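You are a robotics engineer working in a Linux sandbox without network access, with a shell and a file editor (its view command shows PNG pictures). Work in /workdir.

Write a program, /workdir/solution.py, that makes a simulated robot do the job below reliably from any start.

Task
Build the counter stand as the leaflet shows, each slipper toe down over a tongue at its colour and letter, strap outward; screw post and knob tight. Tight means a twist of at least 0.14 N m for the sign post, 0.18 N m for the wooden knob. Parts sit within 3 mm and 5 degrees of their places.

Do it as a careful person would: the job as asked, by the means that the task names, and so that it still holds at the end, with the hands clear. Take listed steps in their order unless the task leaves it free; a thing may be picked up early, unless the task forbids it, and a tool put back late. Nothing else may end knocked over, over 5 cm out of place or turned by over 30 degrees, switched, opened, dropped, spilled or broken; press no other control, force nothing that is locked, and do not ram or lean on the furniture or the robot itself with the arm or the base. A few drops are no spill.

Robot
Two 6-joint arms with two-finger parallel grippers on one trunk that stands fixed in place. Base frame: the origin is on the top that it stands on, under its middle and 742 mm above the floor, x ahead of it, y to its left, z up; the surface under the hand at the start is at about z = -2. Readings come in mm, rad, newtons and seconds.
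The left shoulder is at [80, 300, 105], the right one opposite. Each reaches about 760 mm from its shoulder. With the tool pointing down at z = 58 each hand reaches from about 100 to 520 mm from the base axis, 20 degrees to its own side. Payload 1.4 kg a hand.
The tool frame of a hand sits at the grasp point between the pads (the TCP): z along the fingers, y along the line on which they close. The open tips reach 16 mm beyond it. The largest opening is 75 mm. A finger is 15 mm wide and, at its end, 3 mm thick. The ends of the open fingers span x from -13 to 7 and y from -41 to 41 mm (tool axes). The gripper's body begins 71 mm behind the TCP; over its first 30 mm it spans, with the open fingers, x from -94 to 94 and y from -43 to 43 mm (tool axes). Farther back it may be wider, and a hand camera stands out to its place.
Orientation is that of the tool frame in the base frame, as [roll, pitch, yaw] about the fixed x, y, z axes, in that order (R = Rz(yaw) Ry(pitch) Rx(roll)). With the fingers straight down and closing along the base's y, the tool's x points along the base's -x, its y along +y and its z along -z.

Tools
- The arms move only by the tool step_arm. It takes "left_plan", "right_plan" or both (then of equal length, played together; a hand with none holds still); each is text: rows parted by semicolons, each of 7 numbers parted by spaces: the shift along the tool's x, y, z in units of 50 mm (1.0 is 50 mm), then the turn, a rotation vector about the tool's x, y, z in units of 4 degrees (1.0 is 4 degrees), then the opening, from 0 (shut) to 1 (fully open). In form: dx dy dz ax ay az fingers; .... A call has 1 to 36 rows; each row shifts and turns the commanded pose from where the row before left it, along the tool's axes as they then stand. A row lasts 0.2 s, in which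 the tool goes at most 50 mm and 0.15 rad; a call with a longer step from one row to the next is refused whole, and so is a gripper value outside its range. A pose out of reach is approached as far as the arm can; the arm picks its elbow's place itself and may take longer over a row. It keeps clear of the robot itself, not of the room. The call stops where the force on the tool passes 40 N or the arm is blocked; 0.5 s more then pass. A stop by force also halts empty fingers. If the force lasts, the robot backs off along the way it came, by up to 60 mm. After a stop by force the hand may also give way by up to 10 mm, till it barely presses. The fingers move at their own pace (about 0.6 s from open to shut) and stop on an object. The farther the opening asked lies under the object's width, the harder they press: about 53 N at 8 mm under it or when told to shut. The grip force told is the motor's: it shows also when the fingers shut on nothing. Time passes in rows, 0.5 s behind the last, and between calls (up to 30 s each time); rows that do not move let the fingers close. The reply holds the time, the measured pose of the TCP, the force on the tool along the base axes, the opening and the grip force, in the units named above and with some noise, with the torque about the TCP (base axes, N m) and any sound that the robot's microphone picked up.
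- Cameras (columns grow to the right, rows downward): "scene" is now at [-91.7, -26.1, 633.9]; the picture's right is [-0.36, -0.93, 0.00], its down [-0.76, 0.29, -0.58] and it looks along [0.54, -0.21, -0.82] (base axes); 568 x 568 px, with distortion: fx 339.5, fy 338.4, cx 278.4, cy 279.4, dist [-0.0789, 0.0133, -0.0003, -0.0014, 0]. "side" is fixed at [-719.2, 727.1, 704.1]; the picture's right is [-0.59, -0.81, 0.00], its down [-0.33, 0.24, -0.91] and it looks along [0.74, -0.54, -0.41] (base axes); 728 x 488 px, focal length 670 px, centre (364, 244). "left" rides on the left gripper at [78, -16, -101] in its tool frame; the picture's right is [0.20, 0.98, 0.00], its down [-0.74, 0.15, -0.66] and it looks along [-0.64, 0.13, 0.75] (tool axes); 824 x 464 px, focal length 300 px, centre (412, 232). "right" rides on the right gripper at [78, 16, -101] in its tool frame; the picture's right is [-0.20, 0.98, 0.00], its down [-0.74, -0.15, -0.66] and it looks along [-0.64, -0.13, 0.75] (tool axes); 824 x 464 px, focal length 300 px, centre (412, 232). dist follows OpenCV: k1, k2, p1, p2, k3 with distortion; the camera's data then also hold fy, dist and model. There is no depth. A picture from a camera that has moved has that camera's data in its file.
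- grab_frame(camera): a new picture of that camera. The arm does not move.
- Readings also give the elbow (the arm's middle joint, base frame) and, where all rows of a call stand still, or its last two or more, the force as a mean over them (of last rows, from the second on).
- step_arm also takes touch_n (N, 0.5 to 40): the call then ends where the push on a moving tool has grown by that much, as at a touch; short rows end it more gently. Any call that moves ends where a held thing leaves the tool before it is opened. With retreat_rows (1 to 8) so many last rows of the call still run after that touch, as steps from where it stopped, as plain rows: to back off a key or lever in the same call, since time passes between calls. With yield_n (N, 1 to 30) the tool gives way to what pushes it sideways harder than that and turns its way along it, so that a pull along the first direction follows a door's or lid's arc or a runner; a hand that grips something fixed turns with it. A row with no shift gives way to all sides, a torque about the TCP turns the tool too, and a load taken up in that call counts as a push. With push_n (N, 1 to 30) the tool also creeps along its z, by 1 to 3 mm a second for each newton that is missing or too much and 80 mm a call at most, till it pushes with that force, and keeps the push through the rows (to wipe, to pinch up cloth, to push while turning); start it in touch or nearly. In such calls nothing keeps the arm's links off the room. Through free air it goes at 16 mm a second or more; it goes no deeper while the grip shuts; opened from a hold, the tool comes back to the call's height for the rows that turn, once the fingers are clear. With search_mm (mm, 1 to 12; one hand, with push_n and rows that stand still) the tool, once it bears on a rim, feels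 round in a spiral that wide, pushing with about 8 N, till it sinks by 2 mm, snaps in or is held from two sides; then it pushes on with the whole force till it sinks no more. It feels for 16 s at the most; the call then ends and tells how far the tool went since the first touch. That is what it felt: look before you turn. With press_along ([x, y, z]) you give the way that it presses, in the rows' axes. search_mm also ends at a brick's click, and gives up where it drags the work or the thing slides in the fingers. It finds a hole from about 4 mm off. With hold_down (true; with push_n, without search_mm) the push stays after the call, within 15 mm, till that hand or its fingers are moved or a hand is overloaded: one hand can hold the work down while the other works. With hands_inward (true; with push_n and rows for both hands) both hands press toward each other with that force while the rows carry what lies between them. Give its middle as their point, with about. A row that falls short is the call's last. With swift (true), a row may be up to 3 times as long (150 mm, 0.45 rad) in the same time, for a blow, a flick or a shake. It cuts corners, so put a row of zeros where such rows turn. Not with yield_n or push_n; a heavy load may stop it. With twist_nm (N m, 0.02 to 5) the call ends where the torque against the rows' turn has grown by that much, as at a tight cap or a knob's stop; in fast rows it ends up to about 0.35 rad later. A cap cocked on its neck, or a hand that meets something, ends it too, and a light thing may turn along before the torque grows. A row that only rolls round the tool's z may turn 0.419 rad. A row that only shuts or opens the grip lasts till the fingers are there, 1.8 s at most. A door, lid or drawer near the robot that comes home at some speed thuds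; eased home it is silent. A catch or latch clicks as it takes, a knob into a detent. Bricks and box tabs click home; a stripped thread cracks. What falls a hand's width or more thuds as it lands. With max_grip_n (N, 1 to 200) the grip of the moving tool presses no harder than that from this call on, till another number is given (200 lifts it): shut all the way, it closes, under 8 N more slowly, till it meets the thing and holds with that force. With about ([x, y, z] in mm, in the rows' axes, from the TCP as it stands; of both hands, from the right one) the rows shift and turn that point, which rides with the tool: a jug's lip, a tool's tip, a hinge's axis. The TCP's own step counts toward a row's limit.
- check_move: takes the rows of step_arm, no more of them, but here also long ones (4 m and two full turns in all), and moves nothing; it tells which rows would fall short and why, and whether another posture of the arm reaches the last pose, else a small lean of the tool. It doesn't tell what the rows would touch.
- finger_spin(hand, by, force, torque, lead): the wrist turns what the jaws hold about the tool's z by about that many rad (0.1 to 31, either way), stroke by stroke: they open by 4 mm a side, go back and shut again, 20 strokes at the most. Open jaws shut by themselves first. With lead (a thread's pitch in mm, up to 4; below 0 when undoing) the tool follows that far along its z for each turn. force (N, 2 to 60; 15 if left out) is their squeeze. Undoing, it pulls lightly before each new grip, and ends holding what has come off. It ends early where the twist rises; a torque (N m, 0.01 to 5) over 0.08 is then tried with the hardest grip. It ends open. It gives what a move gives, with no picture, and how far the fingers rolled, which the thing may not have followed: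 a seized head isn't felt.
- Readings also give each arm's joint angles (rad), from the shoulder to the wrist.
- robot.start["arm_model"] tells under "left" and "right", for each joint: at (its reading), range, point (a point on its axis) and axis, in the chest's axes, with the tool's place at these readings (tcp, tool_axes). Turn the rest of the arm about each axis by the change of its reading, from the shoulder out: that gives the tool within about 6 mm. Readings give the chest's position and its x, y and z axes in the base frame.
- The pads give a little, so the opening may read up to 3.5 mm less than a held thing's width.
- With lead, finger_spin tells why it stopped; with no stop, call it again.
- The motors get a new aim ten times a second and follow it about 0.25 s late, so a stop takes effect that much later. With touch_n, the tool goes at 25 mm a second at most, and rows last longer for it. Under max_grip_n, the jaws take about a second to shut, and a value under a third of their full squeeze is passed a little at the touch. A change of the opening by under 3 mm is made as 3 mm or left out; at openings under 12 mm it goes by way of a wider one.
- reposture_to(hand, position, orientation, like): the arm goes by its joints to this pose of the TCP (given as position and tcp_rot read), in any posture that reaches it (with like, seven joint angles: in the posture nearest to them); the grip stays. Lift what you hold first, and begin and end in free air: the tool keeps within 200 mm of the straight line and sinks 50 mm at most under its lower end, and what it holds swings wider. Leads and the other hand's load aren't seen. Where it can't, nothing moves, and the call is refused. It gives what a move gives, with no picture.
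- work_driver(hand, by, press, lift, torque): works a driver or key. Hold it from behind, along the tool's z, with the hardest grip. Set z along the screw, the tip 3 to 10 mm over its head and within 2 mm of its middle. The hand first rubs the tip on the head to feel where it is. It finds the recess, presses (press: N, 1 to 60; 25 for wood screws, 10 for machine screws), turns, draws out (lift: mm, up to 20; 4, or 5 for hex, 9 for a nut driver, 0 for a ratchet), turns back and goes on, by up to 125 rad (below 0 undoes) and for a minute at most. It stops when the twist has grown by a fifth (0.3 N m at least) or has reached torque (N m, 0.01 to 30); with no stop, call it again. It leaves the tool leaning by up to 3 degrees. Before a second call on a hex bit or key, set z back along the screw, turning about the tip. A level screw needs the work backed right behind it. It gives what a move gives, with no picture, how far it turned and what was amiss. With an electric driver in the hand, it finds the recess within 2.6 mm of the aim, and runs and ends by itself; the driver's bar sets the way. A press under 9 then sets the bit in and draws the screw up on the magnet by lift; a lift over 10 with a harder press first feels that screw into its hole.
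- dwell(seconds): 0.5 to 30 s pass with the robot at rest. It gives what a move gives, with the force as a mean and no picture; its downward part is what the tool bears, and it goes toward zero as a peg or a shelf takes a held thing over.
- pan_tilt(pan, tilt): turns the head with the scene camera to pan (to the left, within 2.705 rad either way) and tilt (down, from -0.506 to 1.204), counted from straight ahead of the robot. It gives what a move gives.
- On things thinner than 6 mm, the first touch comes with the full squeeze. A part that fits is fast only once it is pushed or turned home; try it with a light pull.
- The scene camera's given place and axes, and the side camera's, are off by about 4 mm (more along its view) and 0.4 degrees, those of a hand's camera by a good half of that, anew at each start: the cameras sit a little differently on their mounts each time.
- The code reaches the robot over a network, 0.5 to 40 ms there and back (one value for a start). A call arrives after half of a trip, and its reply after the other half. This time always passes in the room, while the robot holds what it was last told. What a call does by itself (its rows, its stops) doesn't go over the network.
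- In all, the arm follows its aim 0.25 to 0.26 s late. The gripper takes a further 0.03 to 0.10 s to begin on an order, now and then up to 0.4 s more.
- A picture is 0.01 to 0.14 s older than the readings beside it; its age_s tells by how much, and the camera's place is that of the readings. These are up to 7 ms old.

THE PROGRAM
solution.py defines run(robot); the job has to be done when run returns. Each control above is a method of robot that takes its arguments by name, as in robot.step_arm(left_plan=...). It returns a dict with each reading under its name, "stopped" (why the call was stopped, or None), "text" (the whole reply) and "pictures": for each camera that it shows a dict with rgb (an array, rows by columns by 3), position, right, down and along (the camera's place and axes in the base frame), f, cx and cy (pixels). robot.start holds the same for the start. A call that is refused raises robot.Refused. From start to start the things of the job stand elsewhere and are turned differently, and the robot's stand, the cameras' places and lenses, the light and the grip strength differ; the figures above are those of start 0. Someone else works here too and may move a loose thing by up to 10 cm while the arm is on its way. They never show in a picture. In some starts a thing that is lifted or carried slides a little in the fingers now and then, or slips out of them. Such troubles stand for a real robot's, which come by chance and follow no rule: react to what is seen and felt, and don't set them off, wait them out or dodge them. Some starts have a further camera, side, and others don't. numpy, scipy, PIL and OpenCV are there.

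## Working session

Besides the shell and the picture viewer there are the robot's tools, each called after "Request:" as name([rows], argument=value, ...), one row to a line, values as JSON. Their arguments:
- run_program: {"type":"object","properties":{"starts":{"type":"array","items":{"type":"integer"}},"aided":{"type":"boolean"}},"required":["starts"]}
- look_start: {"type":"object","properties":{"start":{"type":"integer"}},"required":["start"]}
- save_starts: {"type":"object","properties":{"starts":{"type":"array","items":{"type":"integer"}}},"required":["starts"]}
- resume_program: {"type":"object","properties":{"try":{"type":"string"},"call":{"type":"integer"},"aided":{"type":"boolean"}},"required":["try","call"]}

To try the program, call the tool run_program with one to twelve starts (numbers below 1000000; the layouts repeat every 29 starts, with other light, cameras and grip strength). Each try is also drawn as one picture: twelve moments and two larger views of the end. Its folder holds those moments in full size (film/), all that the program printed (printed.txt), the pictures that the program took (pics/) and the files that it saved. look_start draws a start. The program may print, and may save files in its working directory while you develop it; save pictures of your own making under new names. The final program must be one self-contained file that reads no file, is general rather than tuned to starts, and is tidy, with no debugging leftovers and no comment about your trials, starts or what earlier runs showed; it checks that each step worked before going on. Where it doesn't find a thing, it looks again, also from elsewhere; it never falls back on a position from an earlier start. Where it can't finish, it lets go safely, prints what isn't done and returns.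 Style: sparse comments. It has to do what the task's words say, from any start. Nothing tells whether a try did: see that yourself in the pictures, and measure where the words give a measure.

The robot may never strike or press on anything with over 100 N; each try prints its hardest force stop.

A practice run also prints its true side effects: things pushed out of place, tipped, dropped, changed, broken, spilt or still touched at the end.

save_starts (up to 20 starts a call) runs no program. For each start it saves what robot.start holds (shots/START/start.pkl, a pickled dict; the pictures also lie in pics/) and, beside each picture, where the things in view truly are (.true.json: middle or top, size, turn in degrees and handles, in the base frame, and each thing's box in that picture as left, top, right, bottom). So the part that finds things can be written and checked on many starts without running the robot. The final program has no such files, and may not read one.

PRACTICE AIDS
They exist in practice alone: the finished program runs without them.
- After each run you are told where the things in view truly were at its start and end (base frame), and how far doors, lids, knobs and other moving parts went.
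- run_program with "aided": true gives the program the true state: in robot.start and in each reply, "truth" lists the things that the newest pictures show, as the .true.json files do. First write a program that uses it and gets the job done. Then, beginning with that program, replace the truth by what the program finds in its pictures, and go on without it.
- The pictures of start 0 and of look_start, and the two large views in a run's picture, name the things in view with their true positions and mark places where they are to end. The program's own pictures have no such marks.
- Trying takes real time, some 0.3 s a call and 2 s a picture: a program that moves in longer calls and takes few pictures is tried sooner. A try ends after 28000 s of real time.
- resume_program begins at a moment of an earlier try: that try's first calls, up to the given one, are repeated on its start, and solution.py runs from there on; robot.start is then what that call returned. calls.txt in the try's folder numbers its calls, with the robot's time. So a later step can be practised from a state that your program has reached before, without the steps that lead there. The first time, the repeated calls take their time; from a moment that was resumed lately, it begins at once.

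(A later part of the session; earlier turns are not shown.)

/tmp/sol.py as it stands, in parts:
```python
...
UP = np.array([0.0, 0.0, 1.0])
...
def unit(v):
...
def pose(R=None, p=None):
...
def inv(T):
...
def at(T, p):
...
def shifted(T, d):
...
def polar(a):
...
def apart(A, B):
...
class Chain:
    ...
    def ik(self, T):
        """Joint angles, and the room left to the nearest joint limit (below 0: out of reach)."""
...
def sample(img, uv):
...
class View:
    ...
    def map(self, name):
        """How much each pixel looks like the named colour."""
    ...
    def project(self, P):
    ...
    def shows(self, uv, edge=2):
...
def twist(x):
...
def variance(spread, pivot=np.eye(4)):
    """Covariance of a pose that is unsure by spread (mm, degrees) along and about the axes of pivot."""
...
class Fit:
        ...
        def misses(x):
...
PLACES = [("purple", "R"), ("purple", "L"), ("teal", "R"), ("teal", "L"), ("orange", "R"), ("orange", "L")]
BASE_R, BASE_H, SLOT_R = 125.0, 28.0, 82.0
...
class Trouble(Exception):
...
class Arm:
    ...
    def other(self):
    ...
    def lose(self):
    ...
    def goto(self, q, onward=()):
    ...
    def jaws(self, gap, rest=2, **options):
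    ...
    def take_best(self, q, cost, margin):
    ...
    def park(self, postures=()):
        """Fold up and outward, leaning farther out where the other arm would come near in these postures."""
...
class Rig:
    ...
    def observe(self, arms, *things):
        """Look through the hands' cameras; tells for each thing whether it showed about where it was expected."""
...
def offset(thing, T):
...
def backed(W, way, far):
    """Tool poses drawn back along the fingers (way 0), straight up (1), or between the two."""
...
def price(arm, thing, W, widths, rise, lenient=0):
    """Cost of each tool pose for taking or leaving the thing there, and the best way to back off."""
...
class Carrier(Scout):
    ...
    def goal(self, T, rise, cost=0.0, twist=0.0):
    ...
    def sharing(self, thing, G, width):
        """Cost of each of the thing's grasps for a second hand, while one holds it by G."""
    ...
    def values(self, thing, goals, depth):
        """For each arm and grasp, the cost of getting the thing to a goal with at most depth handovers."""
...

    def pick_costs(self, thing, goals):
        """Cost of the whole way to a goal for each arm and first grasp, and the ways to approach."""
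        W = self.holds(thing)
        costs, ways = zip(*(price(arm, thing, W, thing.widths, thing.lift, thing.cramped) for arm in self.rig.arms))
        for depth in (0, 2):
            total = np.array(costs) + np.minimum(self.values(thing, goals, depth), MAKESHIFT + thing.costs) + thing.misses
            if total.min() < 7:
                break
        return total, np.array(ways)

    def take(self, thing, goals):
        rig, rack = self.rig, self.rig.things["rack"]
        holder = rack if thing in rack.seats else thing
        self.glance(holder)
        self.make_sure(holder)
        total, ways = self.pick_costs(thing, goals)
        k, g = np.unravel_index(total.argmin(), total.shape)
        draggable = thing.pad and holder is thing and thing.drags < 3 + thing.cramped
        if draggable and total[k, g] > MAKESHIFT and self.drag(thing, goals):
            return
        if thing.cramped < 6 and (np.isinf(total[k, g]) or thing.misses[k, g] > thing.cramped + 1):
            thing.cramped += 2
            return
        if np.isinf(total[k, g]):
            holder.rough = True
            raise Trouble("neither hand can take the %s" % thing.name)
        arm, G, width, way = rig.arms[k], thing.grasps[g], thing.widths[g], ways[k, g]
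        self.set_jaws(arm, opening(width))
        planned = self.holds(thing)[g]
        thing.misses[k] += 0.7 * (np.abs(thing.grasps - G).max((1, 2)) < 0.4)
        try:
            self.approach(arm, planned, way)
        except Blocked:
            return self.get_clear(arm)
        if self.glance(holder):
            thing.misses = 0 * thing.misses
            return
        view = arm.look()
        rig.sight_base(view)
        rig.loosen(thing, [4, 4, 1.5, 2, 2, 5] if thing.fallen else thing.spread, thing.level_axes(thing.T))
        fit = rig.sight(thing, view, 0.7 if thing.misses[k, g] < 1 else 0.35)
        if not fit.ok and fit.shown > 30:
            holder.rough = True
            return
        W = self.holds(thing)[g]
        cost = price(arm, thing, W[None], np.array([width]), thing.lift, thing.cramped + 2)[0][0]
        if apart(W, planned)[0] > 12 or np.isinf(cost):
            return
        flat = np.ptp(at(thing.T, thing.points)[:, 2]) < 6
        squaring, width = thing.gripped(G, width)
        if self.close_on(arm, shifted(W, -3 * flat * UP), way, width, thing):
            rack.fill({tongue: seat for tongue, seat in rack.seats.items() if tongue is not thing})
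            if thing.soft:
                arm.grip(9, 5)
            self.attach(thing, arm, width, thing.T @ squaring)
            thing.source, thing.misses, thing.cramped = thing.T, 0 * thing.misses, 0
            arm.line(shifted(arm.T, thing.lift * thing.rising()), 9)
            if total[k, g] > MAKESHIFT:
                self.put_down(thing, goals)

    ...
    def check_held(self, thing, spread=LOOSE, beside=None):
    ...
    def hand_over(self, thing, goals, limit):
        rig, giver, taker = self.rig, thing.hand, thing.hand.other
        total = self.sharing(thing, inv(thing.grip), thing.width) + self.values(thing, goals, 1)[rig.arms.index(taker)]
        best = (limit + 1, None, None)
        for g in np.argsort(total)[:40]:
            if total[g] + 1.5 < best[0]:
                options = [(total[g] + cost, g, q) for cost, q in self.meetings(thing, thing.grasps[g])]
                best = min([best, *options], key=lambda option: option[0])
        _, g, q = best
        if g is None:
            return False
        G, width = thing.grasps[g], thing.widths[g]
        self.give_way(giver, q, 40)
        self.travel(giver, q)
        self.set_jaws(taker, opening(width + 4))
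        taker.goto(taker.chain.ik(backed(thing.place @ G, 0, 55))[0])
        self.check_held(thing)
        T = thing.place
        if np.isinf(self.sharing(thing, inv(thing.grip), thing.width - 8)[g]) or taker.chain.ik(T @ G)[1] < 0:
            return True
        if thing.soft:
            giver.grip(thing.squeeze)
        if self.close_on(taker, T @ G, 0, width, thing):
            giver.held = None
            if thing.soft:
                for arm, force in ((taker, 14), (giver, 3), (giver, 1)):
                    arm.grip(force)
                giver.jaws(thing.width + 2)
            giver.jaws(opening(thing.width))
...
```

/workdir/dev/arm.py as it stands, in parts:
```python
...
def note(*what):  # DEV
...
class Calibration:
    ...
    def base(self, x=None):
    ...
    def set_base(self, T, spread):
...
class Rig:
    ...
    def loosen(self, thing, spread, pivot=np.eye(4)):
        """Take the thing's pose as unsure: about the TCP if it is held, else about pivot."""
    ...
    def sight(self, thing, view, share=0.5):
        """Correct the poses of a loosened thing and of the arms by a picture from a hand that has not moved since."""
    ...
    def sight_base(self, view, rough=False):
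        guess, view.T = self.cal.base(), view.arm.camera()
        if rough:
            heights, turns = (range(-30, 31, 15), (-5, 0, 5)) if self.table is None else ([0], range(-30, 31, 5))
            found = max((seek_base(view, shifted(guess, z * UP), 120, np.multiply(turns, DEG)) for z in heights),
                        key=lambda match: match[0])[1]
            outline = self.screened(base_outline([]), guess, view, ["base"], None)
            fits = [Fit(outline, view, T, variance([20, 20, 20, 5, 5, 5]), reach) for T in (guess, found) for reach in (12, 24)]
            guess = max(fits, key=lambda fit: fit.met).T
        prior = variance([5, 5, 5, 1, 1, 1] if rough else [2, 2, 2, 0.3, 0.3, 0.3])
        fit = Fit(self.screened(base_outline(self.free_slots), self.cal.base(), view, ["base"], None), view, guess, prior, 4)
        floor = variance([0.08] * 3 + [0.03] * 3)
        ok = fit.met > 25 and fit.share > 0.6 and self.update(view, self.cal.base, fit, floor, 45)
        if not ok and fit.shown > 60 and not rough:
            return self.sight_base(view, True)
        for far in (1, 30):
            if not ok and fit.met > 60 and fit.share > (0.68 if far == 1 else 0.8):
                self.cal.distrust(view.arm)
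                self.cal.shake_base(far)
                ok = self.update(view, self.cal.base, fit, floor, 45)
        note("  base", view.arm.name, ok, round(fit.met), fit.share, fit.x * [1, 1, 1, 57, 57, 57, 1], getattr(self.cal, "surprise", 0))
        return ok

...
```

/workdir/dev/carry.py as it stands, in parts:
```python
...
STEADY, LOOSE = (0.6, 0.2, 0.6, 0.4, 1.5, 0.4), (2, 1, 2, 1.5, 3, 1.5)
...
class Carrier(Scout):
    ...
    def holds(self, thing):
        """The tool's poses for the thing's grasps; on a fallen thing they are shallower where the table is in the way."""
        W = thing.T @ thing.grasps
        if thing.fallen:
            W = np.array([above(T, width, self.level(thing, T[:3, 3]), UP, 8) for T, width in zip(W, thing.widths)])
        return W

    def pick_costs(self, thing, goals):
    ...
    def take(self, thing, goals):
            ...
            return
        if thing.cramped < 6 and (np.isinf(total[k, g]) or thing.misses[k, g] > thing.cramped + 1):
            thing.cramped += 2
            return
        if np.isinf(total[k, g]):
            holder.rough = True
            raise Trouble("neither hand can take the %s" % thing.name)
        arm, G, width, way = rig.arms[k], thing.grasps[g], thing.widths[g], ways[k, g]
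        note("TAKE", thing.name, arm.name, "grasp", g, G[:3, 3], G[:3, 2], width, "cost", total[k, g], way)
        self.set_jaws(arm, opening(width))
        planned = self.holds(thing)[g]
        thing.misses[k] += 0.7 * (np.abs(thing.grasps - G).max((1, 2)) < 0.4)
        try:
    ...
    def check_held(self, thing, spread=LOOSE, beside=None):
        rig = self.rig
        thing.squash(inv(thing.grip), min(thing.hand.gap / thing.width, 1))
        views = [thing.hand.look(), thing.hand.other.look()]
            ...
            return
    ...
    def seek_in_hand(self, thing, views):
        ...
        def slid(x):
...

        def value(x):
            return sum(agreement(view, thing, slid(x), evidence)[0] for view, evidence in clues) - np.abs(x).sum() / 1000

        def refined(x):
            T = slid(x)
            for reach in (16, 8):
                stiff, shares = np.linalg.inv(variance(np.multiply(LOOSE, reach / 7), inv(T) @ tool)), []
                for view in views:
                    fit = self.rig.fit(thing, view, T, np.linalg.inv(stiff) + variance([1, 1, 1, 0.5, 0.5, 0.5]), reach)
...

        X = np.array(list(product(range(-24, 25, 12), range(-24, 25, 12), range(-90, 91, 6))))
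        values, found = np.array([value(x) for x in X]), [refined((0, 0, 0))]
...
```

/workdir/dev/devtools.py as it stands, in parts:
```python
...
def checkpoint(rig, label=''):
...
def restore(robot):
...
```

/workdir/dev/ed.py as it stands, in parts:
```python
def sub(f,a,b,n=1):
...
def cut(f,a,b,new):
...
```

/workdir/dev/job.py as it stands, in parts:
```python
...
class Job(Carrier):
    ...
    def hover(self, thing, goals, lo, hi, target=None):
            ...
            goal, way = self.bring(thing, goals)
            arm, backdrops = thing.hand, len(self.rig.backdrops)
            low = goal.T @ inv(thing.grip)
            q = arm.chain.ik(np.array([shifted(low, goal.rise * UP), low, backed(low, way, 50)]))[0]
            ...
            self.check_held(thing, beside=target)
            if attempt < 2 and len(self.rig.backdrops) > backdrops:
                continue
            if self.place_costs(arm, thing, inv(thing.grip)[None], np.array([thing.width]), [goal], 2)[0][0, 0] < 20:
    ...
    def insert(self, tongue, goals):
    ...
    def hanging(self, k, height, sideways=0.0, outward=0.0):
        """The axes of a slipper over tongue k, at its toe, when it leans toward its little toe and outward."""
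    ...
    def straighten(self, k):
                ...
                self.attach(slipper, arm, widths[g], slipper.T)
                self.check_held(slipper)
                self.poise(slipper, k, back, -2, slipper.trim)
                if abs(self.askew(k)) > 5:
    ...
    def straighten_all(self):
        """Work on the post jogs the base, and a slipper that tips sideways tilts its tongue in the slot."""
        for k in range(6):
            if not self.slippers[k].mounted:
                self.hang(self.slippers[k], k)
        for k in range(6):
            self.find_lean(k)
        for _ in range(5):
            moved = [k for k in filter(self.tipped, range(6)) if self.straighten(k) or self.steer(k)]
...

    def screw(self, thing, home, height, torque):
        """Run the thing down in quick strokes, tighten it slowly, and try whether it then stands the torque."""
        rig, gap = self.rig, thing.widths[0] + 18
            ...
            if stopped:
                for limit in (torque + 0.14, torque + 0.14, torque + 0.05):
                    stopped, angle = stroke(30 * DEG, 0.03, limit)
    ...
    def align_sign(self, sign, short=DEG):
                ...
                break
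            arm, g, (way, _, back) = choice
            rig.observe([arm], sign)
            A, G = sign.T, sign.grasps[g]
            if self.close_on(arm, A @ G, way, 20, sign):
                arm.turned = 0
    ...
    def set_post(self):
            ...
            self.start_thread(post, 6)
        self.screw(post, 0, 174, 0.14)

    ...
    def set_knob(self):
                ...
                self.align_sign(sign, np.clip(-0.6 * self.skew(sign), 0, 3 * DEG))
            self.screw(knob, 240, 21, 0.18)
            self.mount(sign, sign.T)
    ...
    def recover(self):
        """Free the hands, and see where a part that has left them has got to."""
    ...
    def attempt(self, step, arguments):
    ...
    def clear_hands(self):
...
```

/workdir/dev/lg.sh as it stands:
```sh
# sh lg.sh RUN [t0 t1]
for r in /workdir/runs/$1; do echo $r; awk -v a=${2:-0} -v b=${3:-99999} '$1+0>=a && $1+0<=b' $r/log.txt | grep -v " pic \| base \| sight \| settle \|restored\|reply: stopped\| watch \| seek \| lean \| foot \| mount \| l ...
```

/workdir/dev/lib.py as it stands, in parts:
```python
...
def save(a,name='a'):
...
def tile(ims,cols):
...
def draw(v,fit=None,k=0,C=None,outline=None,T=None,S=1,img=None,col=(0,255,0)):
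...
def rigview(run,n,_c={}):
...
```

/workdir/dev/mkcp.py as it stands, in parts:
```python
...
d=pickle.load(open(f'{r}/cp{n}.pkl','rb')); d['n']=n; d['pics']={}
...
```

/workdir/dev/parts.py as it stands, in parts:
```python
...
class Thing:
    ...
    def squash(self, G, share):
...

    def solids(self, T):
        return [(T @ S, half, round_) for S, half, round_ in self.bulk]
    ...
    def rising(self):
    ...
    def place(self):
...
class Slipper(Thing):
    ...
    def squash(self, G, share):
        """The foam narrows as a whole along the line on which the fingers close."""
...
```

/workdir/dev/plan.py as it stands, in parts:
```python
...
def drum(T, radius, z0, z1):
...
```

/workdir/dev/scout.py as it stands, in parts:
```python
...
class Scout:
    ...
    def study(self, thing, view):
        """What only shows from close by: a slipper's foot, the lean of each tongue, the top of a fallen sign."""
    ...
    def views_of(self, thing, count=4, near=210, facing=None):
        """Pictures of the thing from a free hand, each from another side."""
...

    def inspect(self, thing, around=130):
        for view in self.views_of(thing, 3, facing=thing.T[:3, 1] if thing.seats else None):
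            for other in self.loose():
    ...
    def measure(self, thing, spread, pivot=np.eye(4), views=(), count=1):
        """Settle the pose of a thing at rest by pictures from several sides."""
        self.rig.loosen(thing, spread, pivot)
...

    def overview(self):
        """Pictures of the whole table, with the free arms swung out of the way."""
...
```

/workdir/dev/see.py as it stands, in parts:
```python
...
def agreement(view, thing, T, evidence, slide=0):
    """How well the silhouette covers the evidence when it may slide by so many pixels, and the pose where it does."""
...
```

```bash
cd /workdir/dev; cat > e.py <<'E'
from ed import *
sub('arm.py','''        if not ok and fit.shown > 60 and not rough:''','''        if not ok and not rough and fit.shown > (25 if fit.share < 0.2 else 60):''')
sub('scout.py','''    def inspect(self, thing, around=130):
        for view''','''    def fit_all(self, thing, views, T, spread, pivot):
        """Fit the thing to one picture after another; gives the share of its outline that they bear out, and its pose."""
        for reach in (16, 8):
            stiff, shares = np.linalg.inv(variance(np.multiply(spread, reach / 7), inv(T) @ pivot)), []
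            for view in views:
                fit = self.rig.fit(thing, view, T, np.linalg.inv(stiff) + variance([1, 1, 1, 0.5, 0.5, 0.5]), reach)
                T, stiff = fit.T, stiff + fit.info
                shares.append(fit.met / (fit.shown + 20))
        return np.mean(shares), T

    def by_stand(self, thing, within):
        return thing.fallen and np.hypot(*at(inv(self.rig.cal.base()) @ thing.T, thing.middle)[:2]) < BASE_R + within

    def search_stand(self, thing):
        """Look for a dropped thing on the stand, where it may lean or hang anyhow; meanwhile the hands keep well off."""
        rig, rng = self.rig, self.rig.rng
        rig.unknown = [drum(rig.cal.base(), BASE_R + 10, -200, 160)]
        try:
            views = list(self.views_of(thing, 3, 260))
        finally:
            rig.unknown = []
        merit, T = self.tumbled(thing, views)
        note("TUMBLED", thing.name, merit, at(inv(rig.cal.base()) @ T, thing.middle), T[2, :3])
        if merit < 0.5:
            return False
        thing.T, thing.lost, thing.rough = T, False, False
        self.study(thing, max(views, key=lambda view: abs(unit(at(inv(T), view.T[:3, 3]))[1])))
        return self.measure(thing, [2, 2, 2, 3, 3, 3], pose(p=thing.middle), views[-1:])

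    def tumbled(self, thing, views):
        clues = [(view, self.evidence(view, thing)) for view in views]
        poses = any_poses(thing, clues, self.rig.cal.base(), self.rig.rng) if len(views) > 1 else []
        fits = [self.fit_all(thing, views, T, [3, 3, 3, 4, 4, 4], T @ pose(p=thing.middle)) for T in poses]
        return max(fits, key=lambda f: f[0] + joint_agreement(thing, f[1], clues), default=(0, thing.T))

    def inspect(self, thing, around=130):
        if self.by_stand(thing, 120 if thing.lost else 50) and self.search_stand(thing):
            return True
        for view''')
sub('scout.py','''        rig, rng = self.rig, self.rig.rng
        rig.unknown''','''        rig = self.rig
        rig.unknown''')
sub('scout.py','''                if thing.fallen:
                    self.measure(thing, [4, 4, 4, 6, 6, 6], pose(p=thing.middle), [view])
                return True
''','''                thing.lost = thing.fallen and not self.measure(thing, [4, 4, 4, 6, 6, 6], pose(p=thing.middle), [view])
                return not thing.lost
''')
cut('scout.py','''        """Settle the pose of a thing at rest by pictures from several sides."""''','''    def overview''','''        """Settle the pose of a thing at rest by pictures from several sides; tells whether they bear it out."""
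        self.rig.loosen(thing, spread, pivot)
        fits = [self.rig.sight(thing, view) for view in views]
        for view in self.views_of(thing, count + 2, 170):
            fits.append(self.rig.sight(thing, view))
            if sum(fit.ok for fit in fits) >= count + len(views):
                return True
        return sum(fit.ok for fit in fits) > sum(fit.shown > 60 and fit.share < 0.15 for fit in fits)

''')
open('/workdir/dev/see.py','a').write('''

def joint_agreement(thing, T, clues):
    return sum(agreement(view, thing, T, evidence)[0] for view, evidence in clues)


def any_poses(thing, clues, base, rng):
    """Poses of any tilt near the base at which the thing explains the evidence of several views."""
    P = at(base, np.mgrid[-240:241:6, -240:241:6, -24:220:6].reshape(3, -1).T)
    votes = np.array([sample(cv2.GaussianBlur(evidence, (0, 0), 2), uv.reshape(81, -1, 2)).ravel() * view.shows(uv)
                      for view, evidence in clues for uv in [view.project(P)]])
    lumps = ndimage.label((((votes > 0.2).sum(0) > 1) & (votes.min(0) > -0.5)).reshape(81, 81, -1))[0].ravel()
    if not lumps.any():
        return []
    weights = np.maximum(votes.sum(0), 0) ** 4 * (lumps > 0)
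    middle = np.average(P, 0, weights * (lumps == np.bincount(lumps, weights).argmax()))
    centre = pose(p=-thing.middle)
    poses = [pose(R, middle) for R in Rot.random(700, rng).as_matrix()]
    for keep, size in ((60, 1), (40, 0.7), (25, 0.5), (16, 0.3)):
        poses = sorted(poses, key=lambda T: -joint_agreement(thing, T @ centre, clues))[:keep]
        steps = np.vstack([np.zeros(6), rng.normal(size=(14, 6)) * np.repeat([8 * size, 0.17 * size], 3)])
        poses = [max((T @ twist(d) for d in steps), key=lambda T: joint_agreement(thing, T @ centre, clues)) for T in poses]
    return [T @ centre for T in poses]
''')
cut('carry.py','''        def value(x):
            return sum(agree''','''        X = np.array(list(product(range(-24''','''        def value(x):
            return joint_agreement(thing, slid(x), clues) - np.abs(x).sum() / 1000

        def refined(x):
            share, T = self.fit_all(thing, views, slid(x), LOOSE, tool)
            return share - np.abs(x).sum() / 700, T

''')
E
python3 e.py
cat > q5.py <<'E'
from lib import *
run,name=sys.argv[1],sys.argv[2]; ns=list(map(int,sys.argv[3:]))
views=[]
for n in ns[::-1]:
    rig,job,v=rigview(run,n); views.insert(0,v)
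rig.cal.set_base(v.d['base'],[1]*4); th=rig.things[name]; th.lost=th.fallen=True; th.squash(np.eye(4),1)
t=time.time(); clues=[(v,job.evidence(v,th)) for v in views]
ps=any_poses(th,clues,rig.cal.base(),rig.rng); print(time.time()-t)
fs=[job.fit_all(th,views,T,[3,3,3,4,4,4],T@pose(p=th.middle)) for T in ps]
fs.sort(key=lambda f:-f[0]-joint_agreement(th,f[1],clues))
for m,T in fs[:7]: print('%.2f %.2f'%(m,joint_agreement(th,T,clues)),at(inv(rig.cal.base())@T,th.middle),T[2,:3],T[0,:3])
print(time.time()-t)
save(tile([cv2.resize(draw(v,outline=th.outline,T=fs[0][1]),None,fx=.7,fy=.7) for v in views],2))
E
python3 q5.py 054_start203 "orange slipper 1" 326 329 353; awk '$1+0>=570 && $1+0<=640' ../runs/054_start205/log.txt | grep "pic\|orange slipper 2" | cut -c1-150 | head -30; for r in 205 216; do python3 q4.py 054_start$r 280 2000 25 | awk '{print}' | head -20; done
```

```text
16.553276777267456
0.54 1.36 [-23.51  66.81  77.69] [ 0.2  -0.98 -0.09] [-0.58 -0.04 -0.81]
0.54 1.36 [-23.51  66.81  77.7 ] [ 0.2  -0.98 -0.09] [-0.58 -0.04 -0.81]
0.54 1.36 [-23.5   66.82  77.66] [ 0.2  -0.98 -0.09] [-0.58 -0.04 -0.81]
0.30 1.22 [-34.34  89.33  78.79] [-0.18 -0.98  0.01] [ 0.58 -0.1   0.81]
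0.30 1.21 [-34.56  88.72  78.5 ] [-0.18 -0.98  0.01] [ 0.61 -0.11  0.78]
0.30 1.21 [-34.53  88.8   78.59] [-0.18 -0.98  0.01] [ 0.62 -0.11  0.78]
0.28 1.15 [-35.35  93.    80.39] [-0.16 -0.98  0.12] [0.59 0.   0.8 ]
19.315166473388672
 570.1 TROUBLE the orange slipper 2 slipped out of the fingers
 574.8   pic 328 scene the slipper at orange L
 580.9   pic 331 right the slipper at orange L
 580.9   seek orange slipper 2 0.56/0.94 0.15/0.32 0.13/0.29 0.18/0.46 0.10/0.28 0.07/0.21 0.13/0.40 0.12/0.35 0.13/0.36 0.12/0.36 0.12/0.41 0.09/0.27
 580.9   sight orange slipper 2 right True 102 0.95 32 [-0.60 0.20 0.08 -0.04 -0.17 -0.45 -0.22] 0.04
 585.6   pic 334 right the slipper at orange L
 585.6   sight orange slipper 2 right True 136 0.92 6 [0.08 -0.27 -0.01 0.00 -0.37 -0.35 -0.29] 0.25
 585.6 DRAG orange slipper 2 right 72.76 [-67.9 5.1 0.0] [0.05 0.14 -0.99] [470.6 -161.8 53.9] [413.0 -176.4 53.9] 0.88 0.44
 607.7   pic 341 scene the slipper at orange L
 618.4   pic 347 right the slipper at orange L
 618.4   seek orange slipper 2 0.55/0.91 0.26/0.51 0.25/0.56 0.07/0.18 0.25/0.53 0.10/0.26 0.14/0.39 0.08/0.23 0.22/0.52 0.12/0.31 0.04/0.13 0.07/0.20
 618.4   sight orange slipper 2 right True 84 0.93 29 [3.2 -1.1 0.2 -1.1 -2.2 2.7 0.1] 0.75
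 622.0   pic 350 right the slipper at orange L
 622.0   sight orange slipper 2 right True 131 0.91 7 [0.29 -0.46 0.15 0.25 0.66 -0.64 -0.25] 1.05
 622.0 TAKE orange slipper 2 right grasp 500 [15.0 -59.5 9.2] [-0.94 0.34 0.00] 18.40 cost 10.10 0.00
 628.6   pic 354 scene the slipper at orange L
 628.6   pic 355 right the slipper at orange L
 628.6   sight orange slipper 2 right True 30 0.93 31 [-0.1 -1.0 0.6 -0.1 1.1 -0.8 0.0] 0.69
 639.9 bring orange slipper 2 right inf
 639.9 PASS orange slipper 2 to left 172 [0.4 22.0 10.0] [0.00 -0.94 0.34] 64.00 7.73 9.18
```

View /workdir/v/a.jpg

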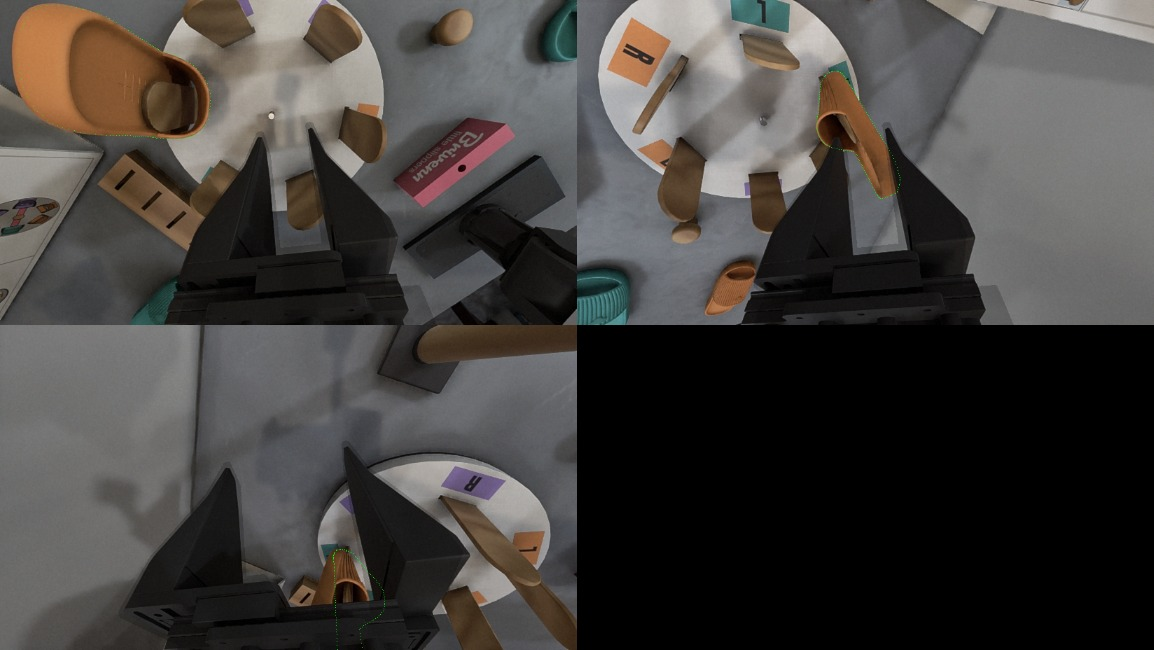

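```bash
cd /workdir/dev; cat > e.py <<'E'
from ed import *
cut('scout.py','''    def search_stand(self, thing):''','''    def inspect(self, thing''','''    def search_stand(self, thing):
        """Look for a dropped thing on the stand, where it may lean or hang anyhow; meanwhile the hands keep well off."""
        rig, last, lost = self.rig, thing.T, thing.lost
        thing.T = shifted(last, (at(rig.cal.base(), 60 * UP) - at(last, thing.middle)) * [0.3, 0.3, 1] * lost)
        rig.unknown = [drum(rig.cal.base(), BASE_R + 10, -200, 150)]
        try:
            if self.locate_tilted(thing, list(self.views_of(thing, 3, 260))):
                return True
        finally:
            rig.unknown = []
        thing.T, thing.lost = last, lost
        return False

    def locate_tilted(self, thing, views):
        clues = [(view, self.evidence(view, thing)) for view in views]
        poses = any_poses(thing, clues, self.rig.cal.base(), self.rig.rng) if len(views) > 1 else []
        fits = [self.fit_all(thing, views, T, [3, 3, 3, 4, 4, 4], T @ pose(p=thing.middle)) for T in poses]
        share, T = max(fits, key=lambda f: f[0] + joint_agreement(thing, f[1], clues), default=(0, thing.T))
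        note("TUMBLED", thing.name, len(views), share, at(inv(self.rig.cal.base()) @ T, thing.middle), T[2, :3])
        if share < 0.4:
            return False
        thing.T, thing.lost = T, False
        self.study(thing, max(views, key=lambda view: abs(unit(at(inv(T), view.T[:3, 3]))[1])))
        thing.rough = not self.measure(thing, [2, 2, 2, 3, 3, 3], pose(p=thing.middle), views[-1:])
        return not thing.rough

''')
sub('carry.py','''    def pick_costs(self, thing, goals):''','''    def rise(self, thing):
        """How far a thing has to go straight up; one that has fallen on the stand must first get free of it."""
        if not self.by_stand(thing, 20):
            return thing.lift
        heights = np.arange(thing.lift, 125 - 15 * thing.cramped, 6)
        free = self.room(thing, np.array([shifted(thing.T, z * UP) for z in heights])) > 3
        return heights[np.argmax(np.r_[free[:-1], True])]

    def pick_costs(self, thing, goals):''')
sub('carry.py','''price(arm, thing, W, thing.widths, thing.lift, thing.cramped)''','''price(arm, thing, W, thing.widths, self.rise(thing), thing.cramped)''')
sub('carry.py','''        draggable = thing.pad and holder is thing and thing.drags < 3 + thing.cramped
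''','''        height, rise = np.ptp(at(thing.T, thing.points)[:, 2]), self.rise(thing)
        draggable = thing.pad and height < 80 and thing.drags < 3 + thing.cramped
''')
sub('carry.py','''np.array([width]), thing.lift, thing.cramped + 2)''','''np.array([width]), rise, thing.cramped + 2)''')
sub('carry.py','''        flat = np.ptp(at(thing.T, thing.points)[:, 2]) < 6
''','')
sub('carry.py','''shifted(W, -3 * flat * UP)''','''shifted(W, -3 * (height < 8) * UP)''')
sub('carry.py','''thing.lift * thing.rising()''','''rise * thing.rising()''')
sub('carry.py','''"cost", total[k, g], way)''','''"cost", total[k, g], way, rise)''')
sub('carry.py','''        total = self.sharing(thing, inv(thing.grip), thing.width) + self.values(thing, goals, 1)[rig.arms.index(taker)]
''','''        k = rig.arms.index(taker)
        total = self.sharing(thing, inv(thing.grip), thing.width) + self.values(thing, goals, 1)[k] + thing.misses[k]
''')
sub('carry.py','''        taker.goto(taker.chain.ik(backed(thing.place @ G, 0, 55))[0])
''','''        try:
            taker.goto(taker.chain.ik(backed(thing.place @ G, 0, 55))[0])
        except Blocked:
            thing.misses[k] += 1.5 * thing.like(G)
            return True
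''')
sub('carry.py','''0.7 * (np.abs(thing.grasps - G).max((1, 2)) < 0.4)''','''0.7 * thing.like(G)''')
sub('parts.py','''    def solids(self, T):''','''    def like(self, G):
        return np.abs(self.grasps - G).max((1, 2)) < 0.4

    def solids(self, T):''')
# job
sub('job.py','''            if attempt < 2 and len(self.rig.backdrops) > backdrops:
''','''            if attempt < 2 and (len(self.rig.backdrops) > backdrops or apart(goal.T, place)[0] > 15):
''')
sub('job.py','''            arm, backdrops = thing.hand, len(self.rig.backdrops)
            low = goal.T @ inv(thing.grip)''','''            arm, backdrops, place = thing.hand, len(self.rig.backdrops), goal.T
            low = place @ inv(thing.grip)''')
sub('job.py','''                self.check_held(slipper)
                self.poise''','''                self.rig.loosen(slipper, LOOSE)
                self.rig.observe(self.rig.arms, slipper)
                self.poise''')
sub('job.py','''    def screw(self, thing, home, height, torque):
        """Run the thing down in quick strokes, tighten it slowly, and try whether it then stands the torque."""''','''    def screw(self, thing, home, height, torque, firm):
        """Run the thing down in quick strokes, tighten it slowly till it is firm, and try whether it stands the torque."""''')
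sub('job.py','''(torque + 0.14, torque + 0.14, torque + 0.05)''','''(firm, firm, torque + 0.05)''')
sub('job.py','''        self.screw(post, 0, 174, 0.14)''','''        # Firmer than the knob, which would else turn the post on, and the sign with it.
        self.screw(post, 0, 174, 0.14, 0.35)''')
sub('job.py','''self.screw(knob, 240, 21, 0.18)''','''self.screw(knob, 240, 21, 0.18, 0.31)''')
sub('job.py','''            arm, g, (way, _, back) = choice
''','''            arm, g, (way, _, back) = choice
            if np.linalg.norm(offset(sign, arm.other.T)) < 140:
                arm.other.park()
''')
sub('job.py','''        for k in range(6):
            try:
                if k:
                    self.recover()
                for arm in self.rig.arms:
                    if k in (2, 4) and arm.held:''','''        for k in range(8):
            try:
                if k:
                    self.recover()
                for arm in self.rig.arms:
                    if k in (2, 4, 6) and arm.held:''')
E
python3 e.py
cat > t24.py <<'E'
def drop(job, sl, k):
    rig = job.rig; rng = rig.rng
    goals = [job.goal(job.hanging(k, early) @ pose(p=[0, -82, -20]), 114 - early, early / 10) for early in (0, 15, 30, 45, 57)]
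    for _ in range(12):
        if sl.hand: break
        job.take(sl, goals)
    else: raise Trouble('not taken')
    arm = sl.hand; n = 4000
    T = np.tile(np.eye(4), (n, 1, 1)); T[:, :3, :3] = Rot.random(n, rng).as_matrix()
    T[:, :3, 3] = at(rig.cal.base(), polar(rng.uniform(0, 7)) * rng.uniform(20, 100) + np.outer(rng.uniform(150, 260, n), UP)) - T[:, :3, :3] @ sl.middle
    q, room = arm.chain.ik(T @ inv(sl.grip)); ok = room > .05
    arm.other.park()
    if not arm.take_best(q[ok], T[ok, 2, 1] + T[ok, 2, 3] / 200 + rng.uniform(0, 1, ok.sum()), 20): raise Trouble('no drop spot')
    note('TEST DROP', sl.name, at(inv(rig.cal.base()) @ sl.place, sl.middle), sl.place[2, :3])
    arm.jaws(75); arm.jaws(30)
    with suppress(Trouble): arm.lose()
    job.recover()

def run(robot):
    rig = restore(robot); job = Job(rig); th = rig.things
    job.tongues, job.slippers = ({k: th[n] for k, n in d.items()} for d in getattr(rig, 'jobstate', ({}, {})))
    sl = [t for t in th.values() if isinstance(t, Slipper) and (t.lost or t.fallen or t.hand)][0]; k = PLACES.index((sl.colour, sl.foot))
    job.recover()
    for i in range(DROPS):
        checkpoint(rig, 'drop %d cpu %d' % (i, time.process_time()))
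        reason = job.attempt(drop, (job, sl, k))
        if reason: print('STOP', i, reason); break
    else: print(job.attempt(job.set_slipper, (k,)))
    job.clear_hands(); note('END')
DROPS = 6
E
python3 mkcp.py 054_start203 319; sh build.sh cp.py t24.py; python3 final.py /tmp/sol.py
```

```text
unused local squash {'share', 'G'}
unused local gripped {'G'}
unused local through {'aim'}
unused attrs set()
unused consts {'COLOR_RGB2HSV', 'MORPH_TOPHAT', 'INTER_NEAREST', 'INTER_LINEAR', 'BORDER_REPLICATE', 'TCP'}
2939 lines; longest 130 ; over 130: 0
```

Request:
resume_program(try="054_start203", call=319)

```text
start 203: the program ran to its end; ended at 1495 s after 396 calls; force stops 0; side effects: none; picture: runs/055_start203/film.png
truly, at the start (base frame, mm): stand base middle [394.0, -194.0, 12.0], turned -82.0 degrees; small orange right-foot slipper middle [388.0, -584.0, 16.0], turned -14.0 degrees; small orange left-foot slipper middle [428.0, 163.0, 16.0], turned -172.0 degrees; small purple right-foot slipper middle [150.0, 161.0, 16.0], turned 86.0 degrees; small purple left-foot slipper middle [573.0, -595.0, 16.0], turned 173.0 degrees; small teal right-foot slipper middle [220.0, -543.0, 16.0], turned -2.0 degrees; small teal left-foot slipper middle [297.0, 160.0, 16.0], turned 177.0 degrees; wooden tongue middle [272.0, 7.0, 58.0], turned -93.0 degrees; wooden tongue middle [306.0, 5.0, 58.0], turned -93.0 degrees; wooden tongue middle [346.0, 2.0, 58.0], turned -93.0 degrees; wooden tongue middle [392.0, 0.0, 58.0], turned -93.0 degrees; wooden tongue middle [432.0, -3.0, 58.0], turned -93.0 degrees; wooden tongue middle [466.0, -5.0, 58.0], turned -93.0 degrees; stand sign middle [202.0, -306.0, 17.0], turned -88.0 degrees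; sign post middle [516.0, -383.0, 131.0], turned -85.0 degrees; wooden knob middle [323.0, -389.0, 6.0], turned 174.0 degrees
truly, at the end (base frame, mm): stand base middle [394.0, -194.0, 12.0], turned -82.0 degrees; small orange right-foot slipper middle [388.0, -584.0, 16.0], turned -14.0 degrees; small orange left-foot slipper middle [463.0, -194.0, 57.0], turned 96.0 degrees; small purple right-foot slipper middle [150.0, 161.0, 16.0], turned 86.0 degrees; small purple left-foot slipper middle [573.0, -595.0, 16.0], turned 173.0 degrees; small teal right-foot slipper middle [220.0, -543.0, 16.0], turned -2.0 degrees; small teal left-foot slipper middle [297.0, 160.0, 16.0], turned 177.0 degrees; wooden tongue middle [472.0, -226.0, 59.0], turned -112.0 degrees; wooden tongue middle [460.0, -141.0, 59.0], turned -52.0 degrees; wooden tongue middle [406.0, -278.0, 59.0], turned -172.0 degrees; wooden tongue middle [382.0, -113.0, 59.0], turned -172.0 degrees; wooden tongue middle [329.0, -245.0, 59.0], turned -52.0 degrees; wooden tongue middle [317.0, -164.0, 59.0], turned -112.0 degrees; stand sign middle [202.0, -306.0, 17.0], turned -88.0 degrees; sign post middle [516.0, -383.0, 131.0], turned -85.0 degrees; wooden knob middle [314.0, -427.0, 6.0], turned 152.0 degrees
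STOP 4 neither hand can take the orange slipper 1
```

```bash
cd /workdir/dev; sh lg.sh 055_start203 | cut -c1-140 | head -90
```

```text
/workdir/runs/055_start203
 563.8 CHECKPOINT 321 drop 0 cpu 1
 581.0 TUMBLED orange slipper 1 3 0.76 [-23.3 67.0 77.5] [0.19 -0.98 -0.10]
 599.2 TAKE orange slipper 1 left grasp 505 [16.0 -54.0 9.2] [-1.00 0.00 0.00] 18.40 cost 1.12 0.00 100.00
 617.8 closed 13.90 18.40 6.90 [-3.2 2.5 2.1] [-6.7 2.5 2.7 -0.2 -0.7 0.2]
 627.2 DESYNC left [3.3 5.1 -36.6 -4.5 7.1 0.9] 10.32 0.02
 628.0 TEST DROP orange slipper 1 [19.4 77.1 204.4] [-0.13 -0.91 -0.39]
 636.2 CHECKPOINT 354 drop 1 cpu 18
 654.2 TUMBLED orange slipper 1 3 0.27 [-18.8 272.0 1.1] [0.29 -0.68 -0.67]
 692.5 DRAG orange slipper 1 right 80.20 [-64.5 -58.5 0.0] [0.30 0.83 -0.47] [685.4 -88.3 -7.3] [648.8 -137.7 -7.3] -1.56 -0.96
 722.7 DRAG orange slipper 1 right 76.95 [-42.0 48.3 0.0] [0.53 0.49 -0.69] [663.1 -119.3 -7.1] [622.3 -70.1 -7.1] -0.94 -0.91
 746.0 DRAG orange slipper 1 right 35.77 [-85.2 -7.9 0.0] [0.51 0.21 -0.83] [638.7 -83.6 -6.8] [566.0 -74.5 -6.8] -0.85 -0.42
 773.6 DRAG orange slipper 1 left 36.55 [-23.4 -0.3 0.0] [0.35 -0.41 -0.84] [570.2 -73.6 -6.8] [548.3 -70.4 -6.8] -0.46 -0.38
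 811.7 TAKE orange slipper 1 right grasp 4 [0.4 -58.0 18.3] [0.00 0.34 -0.94] 54.00 cost 3.93 0.00 16.00
 835.5 closed 45.40 54.00 5.10 [-0.0 -0.8 -2.4] [1.6 -4.1 -1.4 0.9 0.5 0.2]
 845.9 TEST DROP orange slipper 1 [90.8 -30.4 176.8] [-0.42 -0.86 -0.28]
 853.9 CHECKPOINT 451 drop 2 cpu 61
 875.5 DESYNC left [4.4 -21.8 35.9 -8.0 6.7 -5.7] 7.25 0.02
 881.8 TUMBLED orange slipper 1 3 0.75 [187.0 -85.6 7.4] [0.59 0.05 0.80]
 897.3 TAKE orange slipper 1 right grasp 100 [0.4 -16.0 19.0] [0.00 0.17 -0.98] 57.00 cost 5.70 0.50 16.00
 919.6 closed 49.90 57.00 4.70 [-0.2 -1.1 -2.0] [0.6 0.9 1.1 0.1 -0.0 -0.3]
 930.4 TEST DROP orange slipper 1 [13.2 63.5 232.2] [0.15 -0.86 0.48]
 930.4    reply: heard thud
 938.8 CHECKPOINT 486 drop 3 cpu 78
 950.2 TUMBLED orange slipper 1 3 0.80 [79.3 27.5 36.2] [0.91 0.07 0.41]
 971.3 TAKE orange slipper 1 right grasp 4 [0.4 -58.0 18.3] [0.00 0.34 -0.94] 54.00 cost 2.57 0.00 82.00
 978.0 MOVED knob [-9.7 -37.3 0.2]
 985.8 TAKE orange slipper 1 right grasp 4 [0.4 -58.0 18.3] [0.00 0.34 -0.94] 54.00 cost 2.57 0.00 82.00
1002.0 closed 44.50 54.00 5.90 [0.2 -1.5 -1.8] [-1.3 -0.4 1.0 -0.2 -0.2 -0.0]
1012.5 TEST DROP orange slipper 1 [18.9 15.0 153.9] [0.15 -0.99 0.03]
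1020.5 CHECKPOINT 527 drop 4 cpu 99
1039.9 TUMBLED orange slipper 1 3 0.77 [7.5 81.7 36.4] [0.84 0.06 0.55]
1058.8 DRAG orange slipper 1 right 76.73 [-36.8 -9.6 0.0] [0.40 0.01 -0.91] [471.8 -168.5 44.1] [435.0 -180.2 44.1] -3.02 -2.98
1103.5 TUMBLED orange slipper 1 3 0.51 [-13.3 64.2 17.5] [-0.73 0.05 -0.68]
1125.7 CHECKPOINT 568 
1125.7 TROUBLE neither hand can take the orange slipper 1
1143.9 TUMBLED orange slipper 1 3 0.82 [8.4 68.2 36.6] [0.71 0.05 0.70]
1161.3 TAKE orange slipper 1 left grasp 331 [-0.5 8.0 22.1] [-0.93 -0.34 -0.16] 53.00 cost 29.77 1.00 34.00
1182.5 closed 68.90 53.00 0.10 [9.0 47.7 -30.1] [9.0 47.7 -30.1 -8.4 2.2 -0.4]
1186.3 CHECKPOINT 595 
1186.3 TROUBLE neither hand can take the orange slipper 1
1216.1 TUMBLED orange slipper 1 3 0.83 [9.6 68.9 36.7] [0.71 0.05 0.70]
1233.0 CHECKPOINT 612 
1233.0 TROUBLE neither hand can take the orange slipper 1
1254.1 TUMBLED orange slipper 1 3 0.83 [9.7 68.8 36.7] [0.71 0.05 0.70]
1270.6 CHECKPOINT 627 
1270.6 TROUBLE neither hand can take the orange slipper 1
1292.1 TUMBLED orange slipper 1 3 0.84 [9.9 68.8 36.3] [0.71 0.05 0.70]
1315.2 CHECKPOINT 643 
1315.2 TROUBLE neither hand can take the orange slipper 1
1338.3 TUMBLED orange slipper 1 3 0.84 [9.6 68.7 36.7] [0.71 0.05 0.70]
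1355.7 CHECKPOINT 657 
1355.7 TROUBLE neither hand can take the orange slipper 1
1373.0 TUMBLED orange slipper 1 3 0.24 [8.6 54.8 37.7] [0.77 -0.18 0.61]
1394.6 TAKE orange slipper 1 right grasp 44 [0.4 -58.0 19.1] [0.00 -0.34 -0.94] 54.00 cost 8.32 0.00 34.00
1424.6 TUMBLED orange slipper 1 3 0.22 [8.2 42.9 16.3] [0.33 0.91 0.25]
1450.8 CHECKPOINT 699 
1450.8 TROUBLE neither hand can take the orange slipper 1
1471.8 TUMBLED orange slipper 1 3 0.82 [9.4 68.9 36.5] [0.71 0.05 0.71]
1489.2 CHECKPOINT 713 
1489.2 TROUBLE neither hand can take the orange slipper 1
1495.2 END
```

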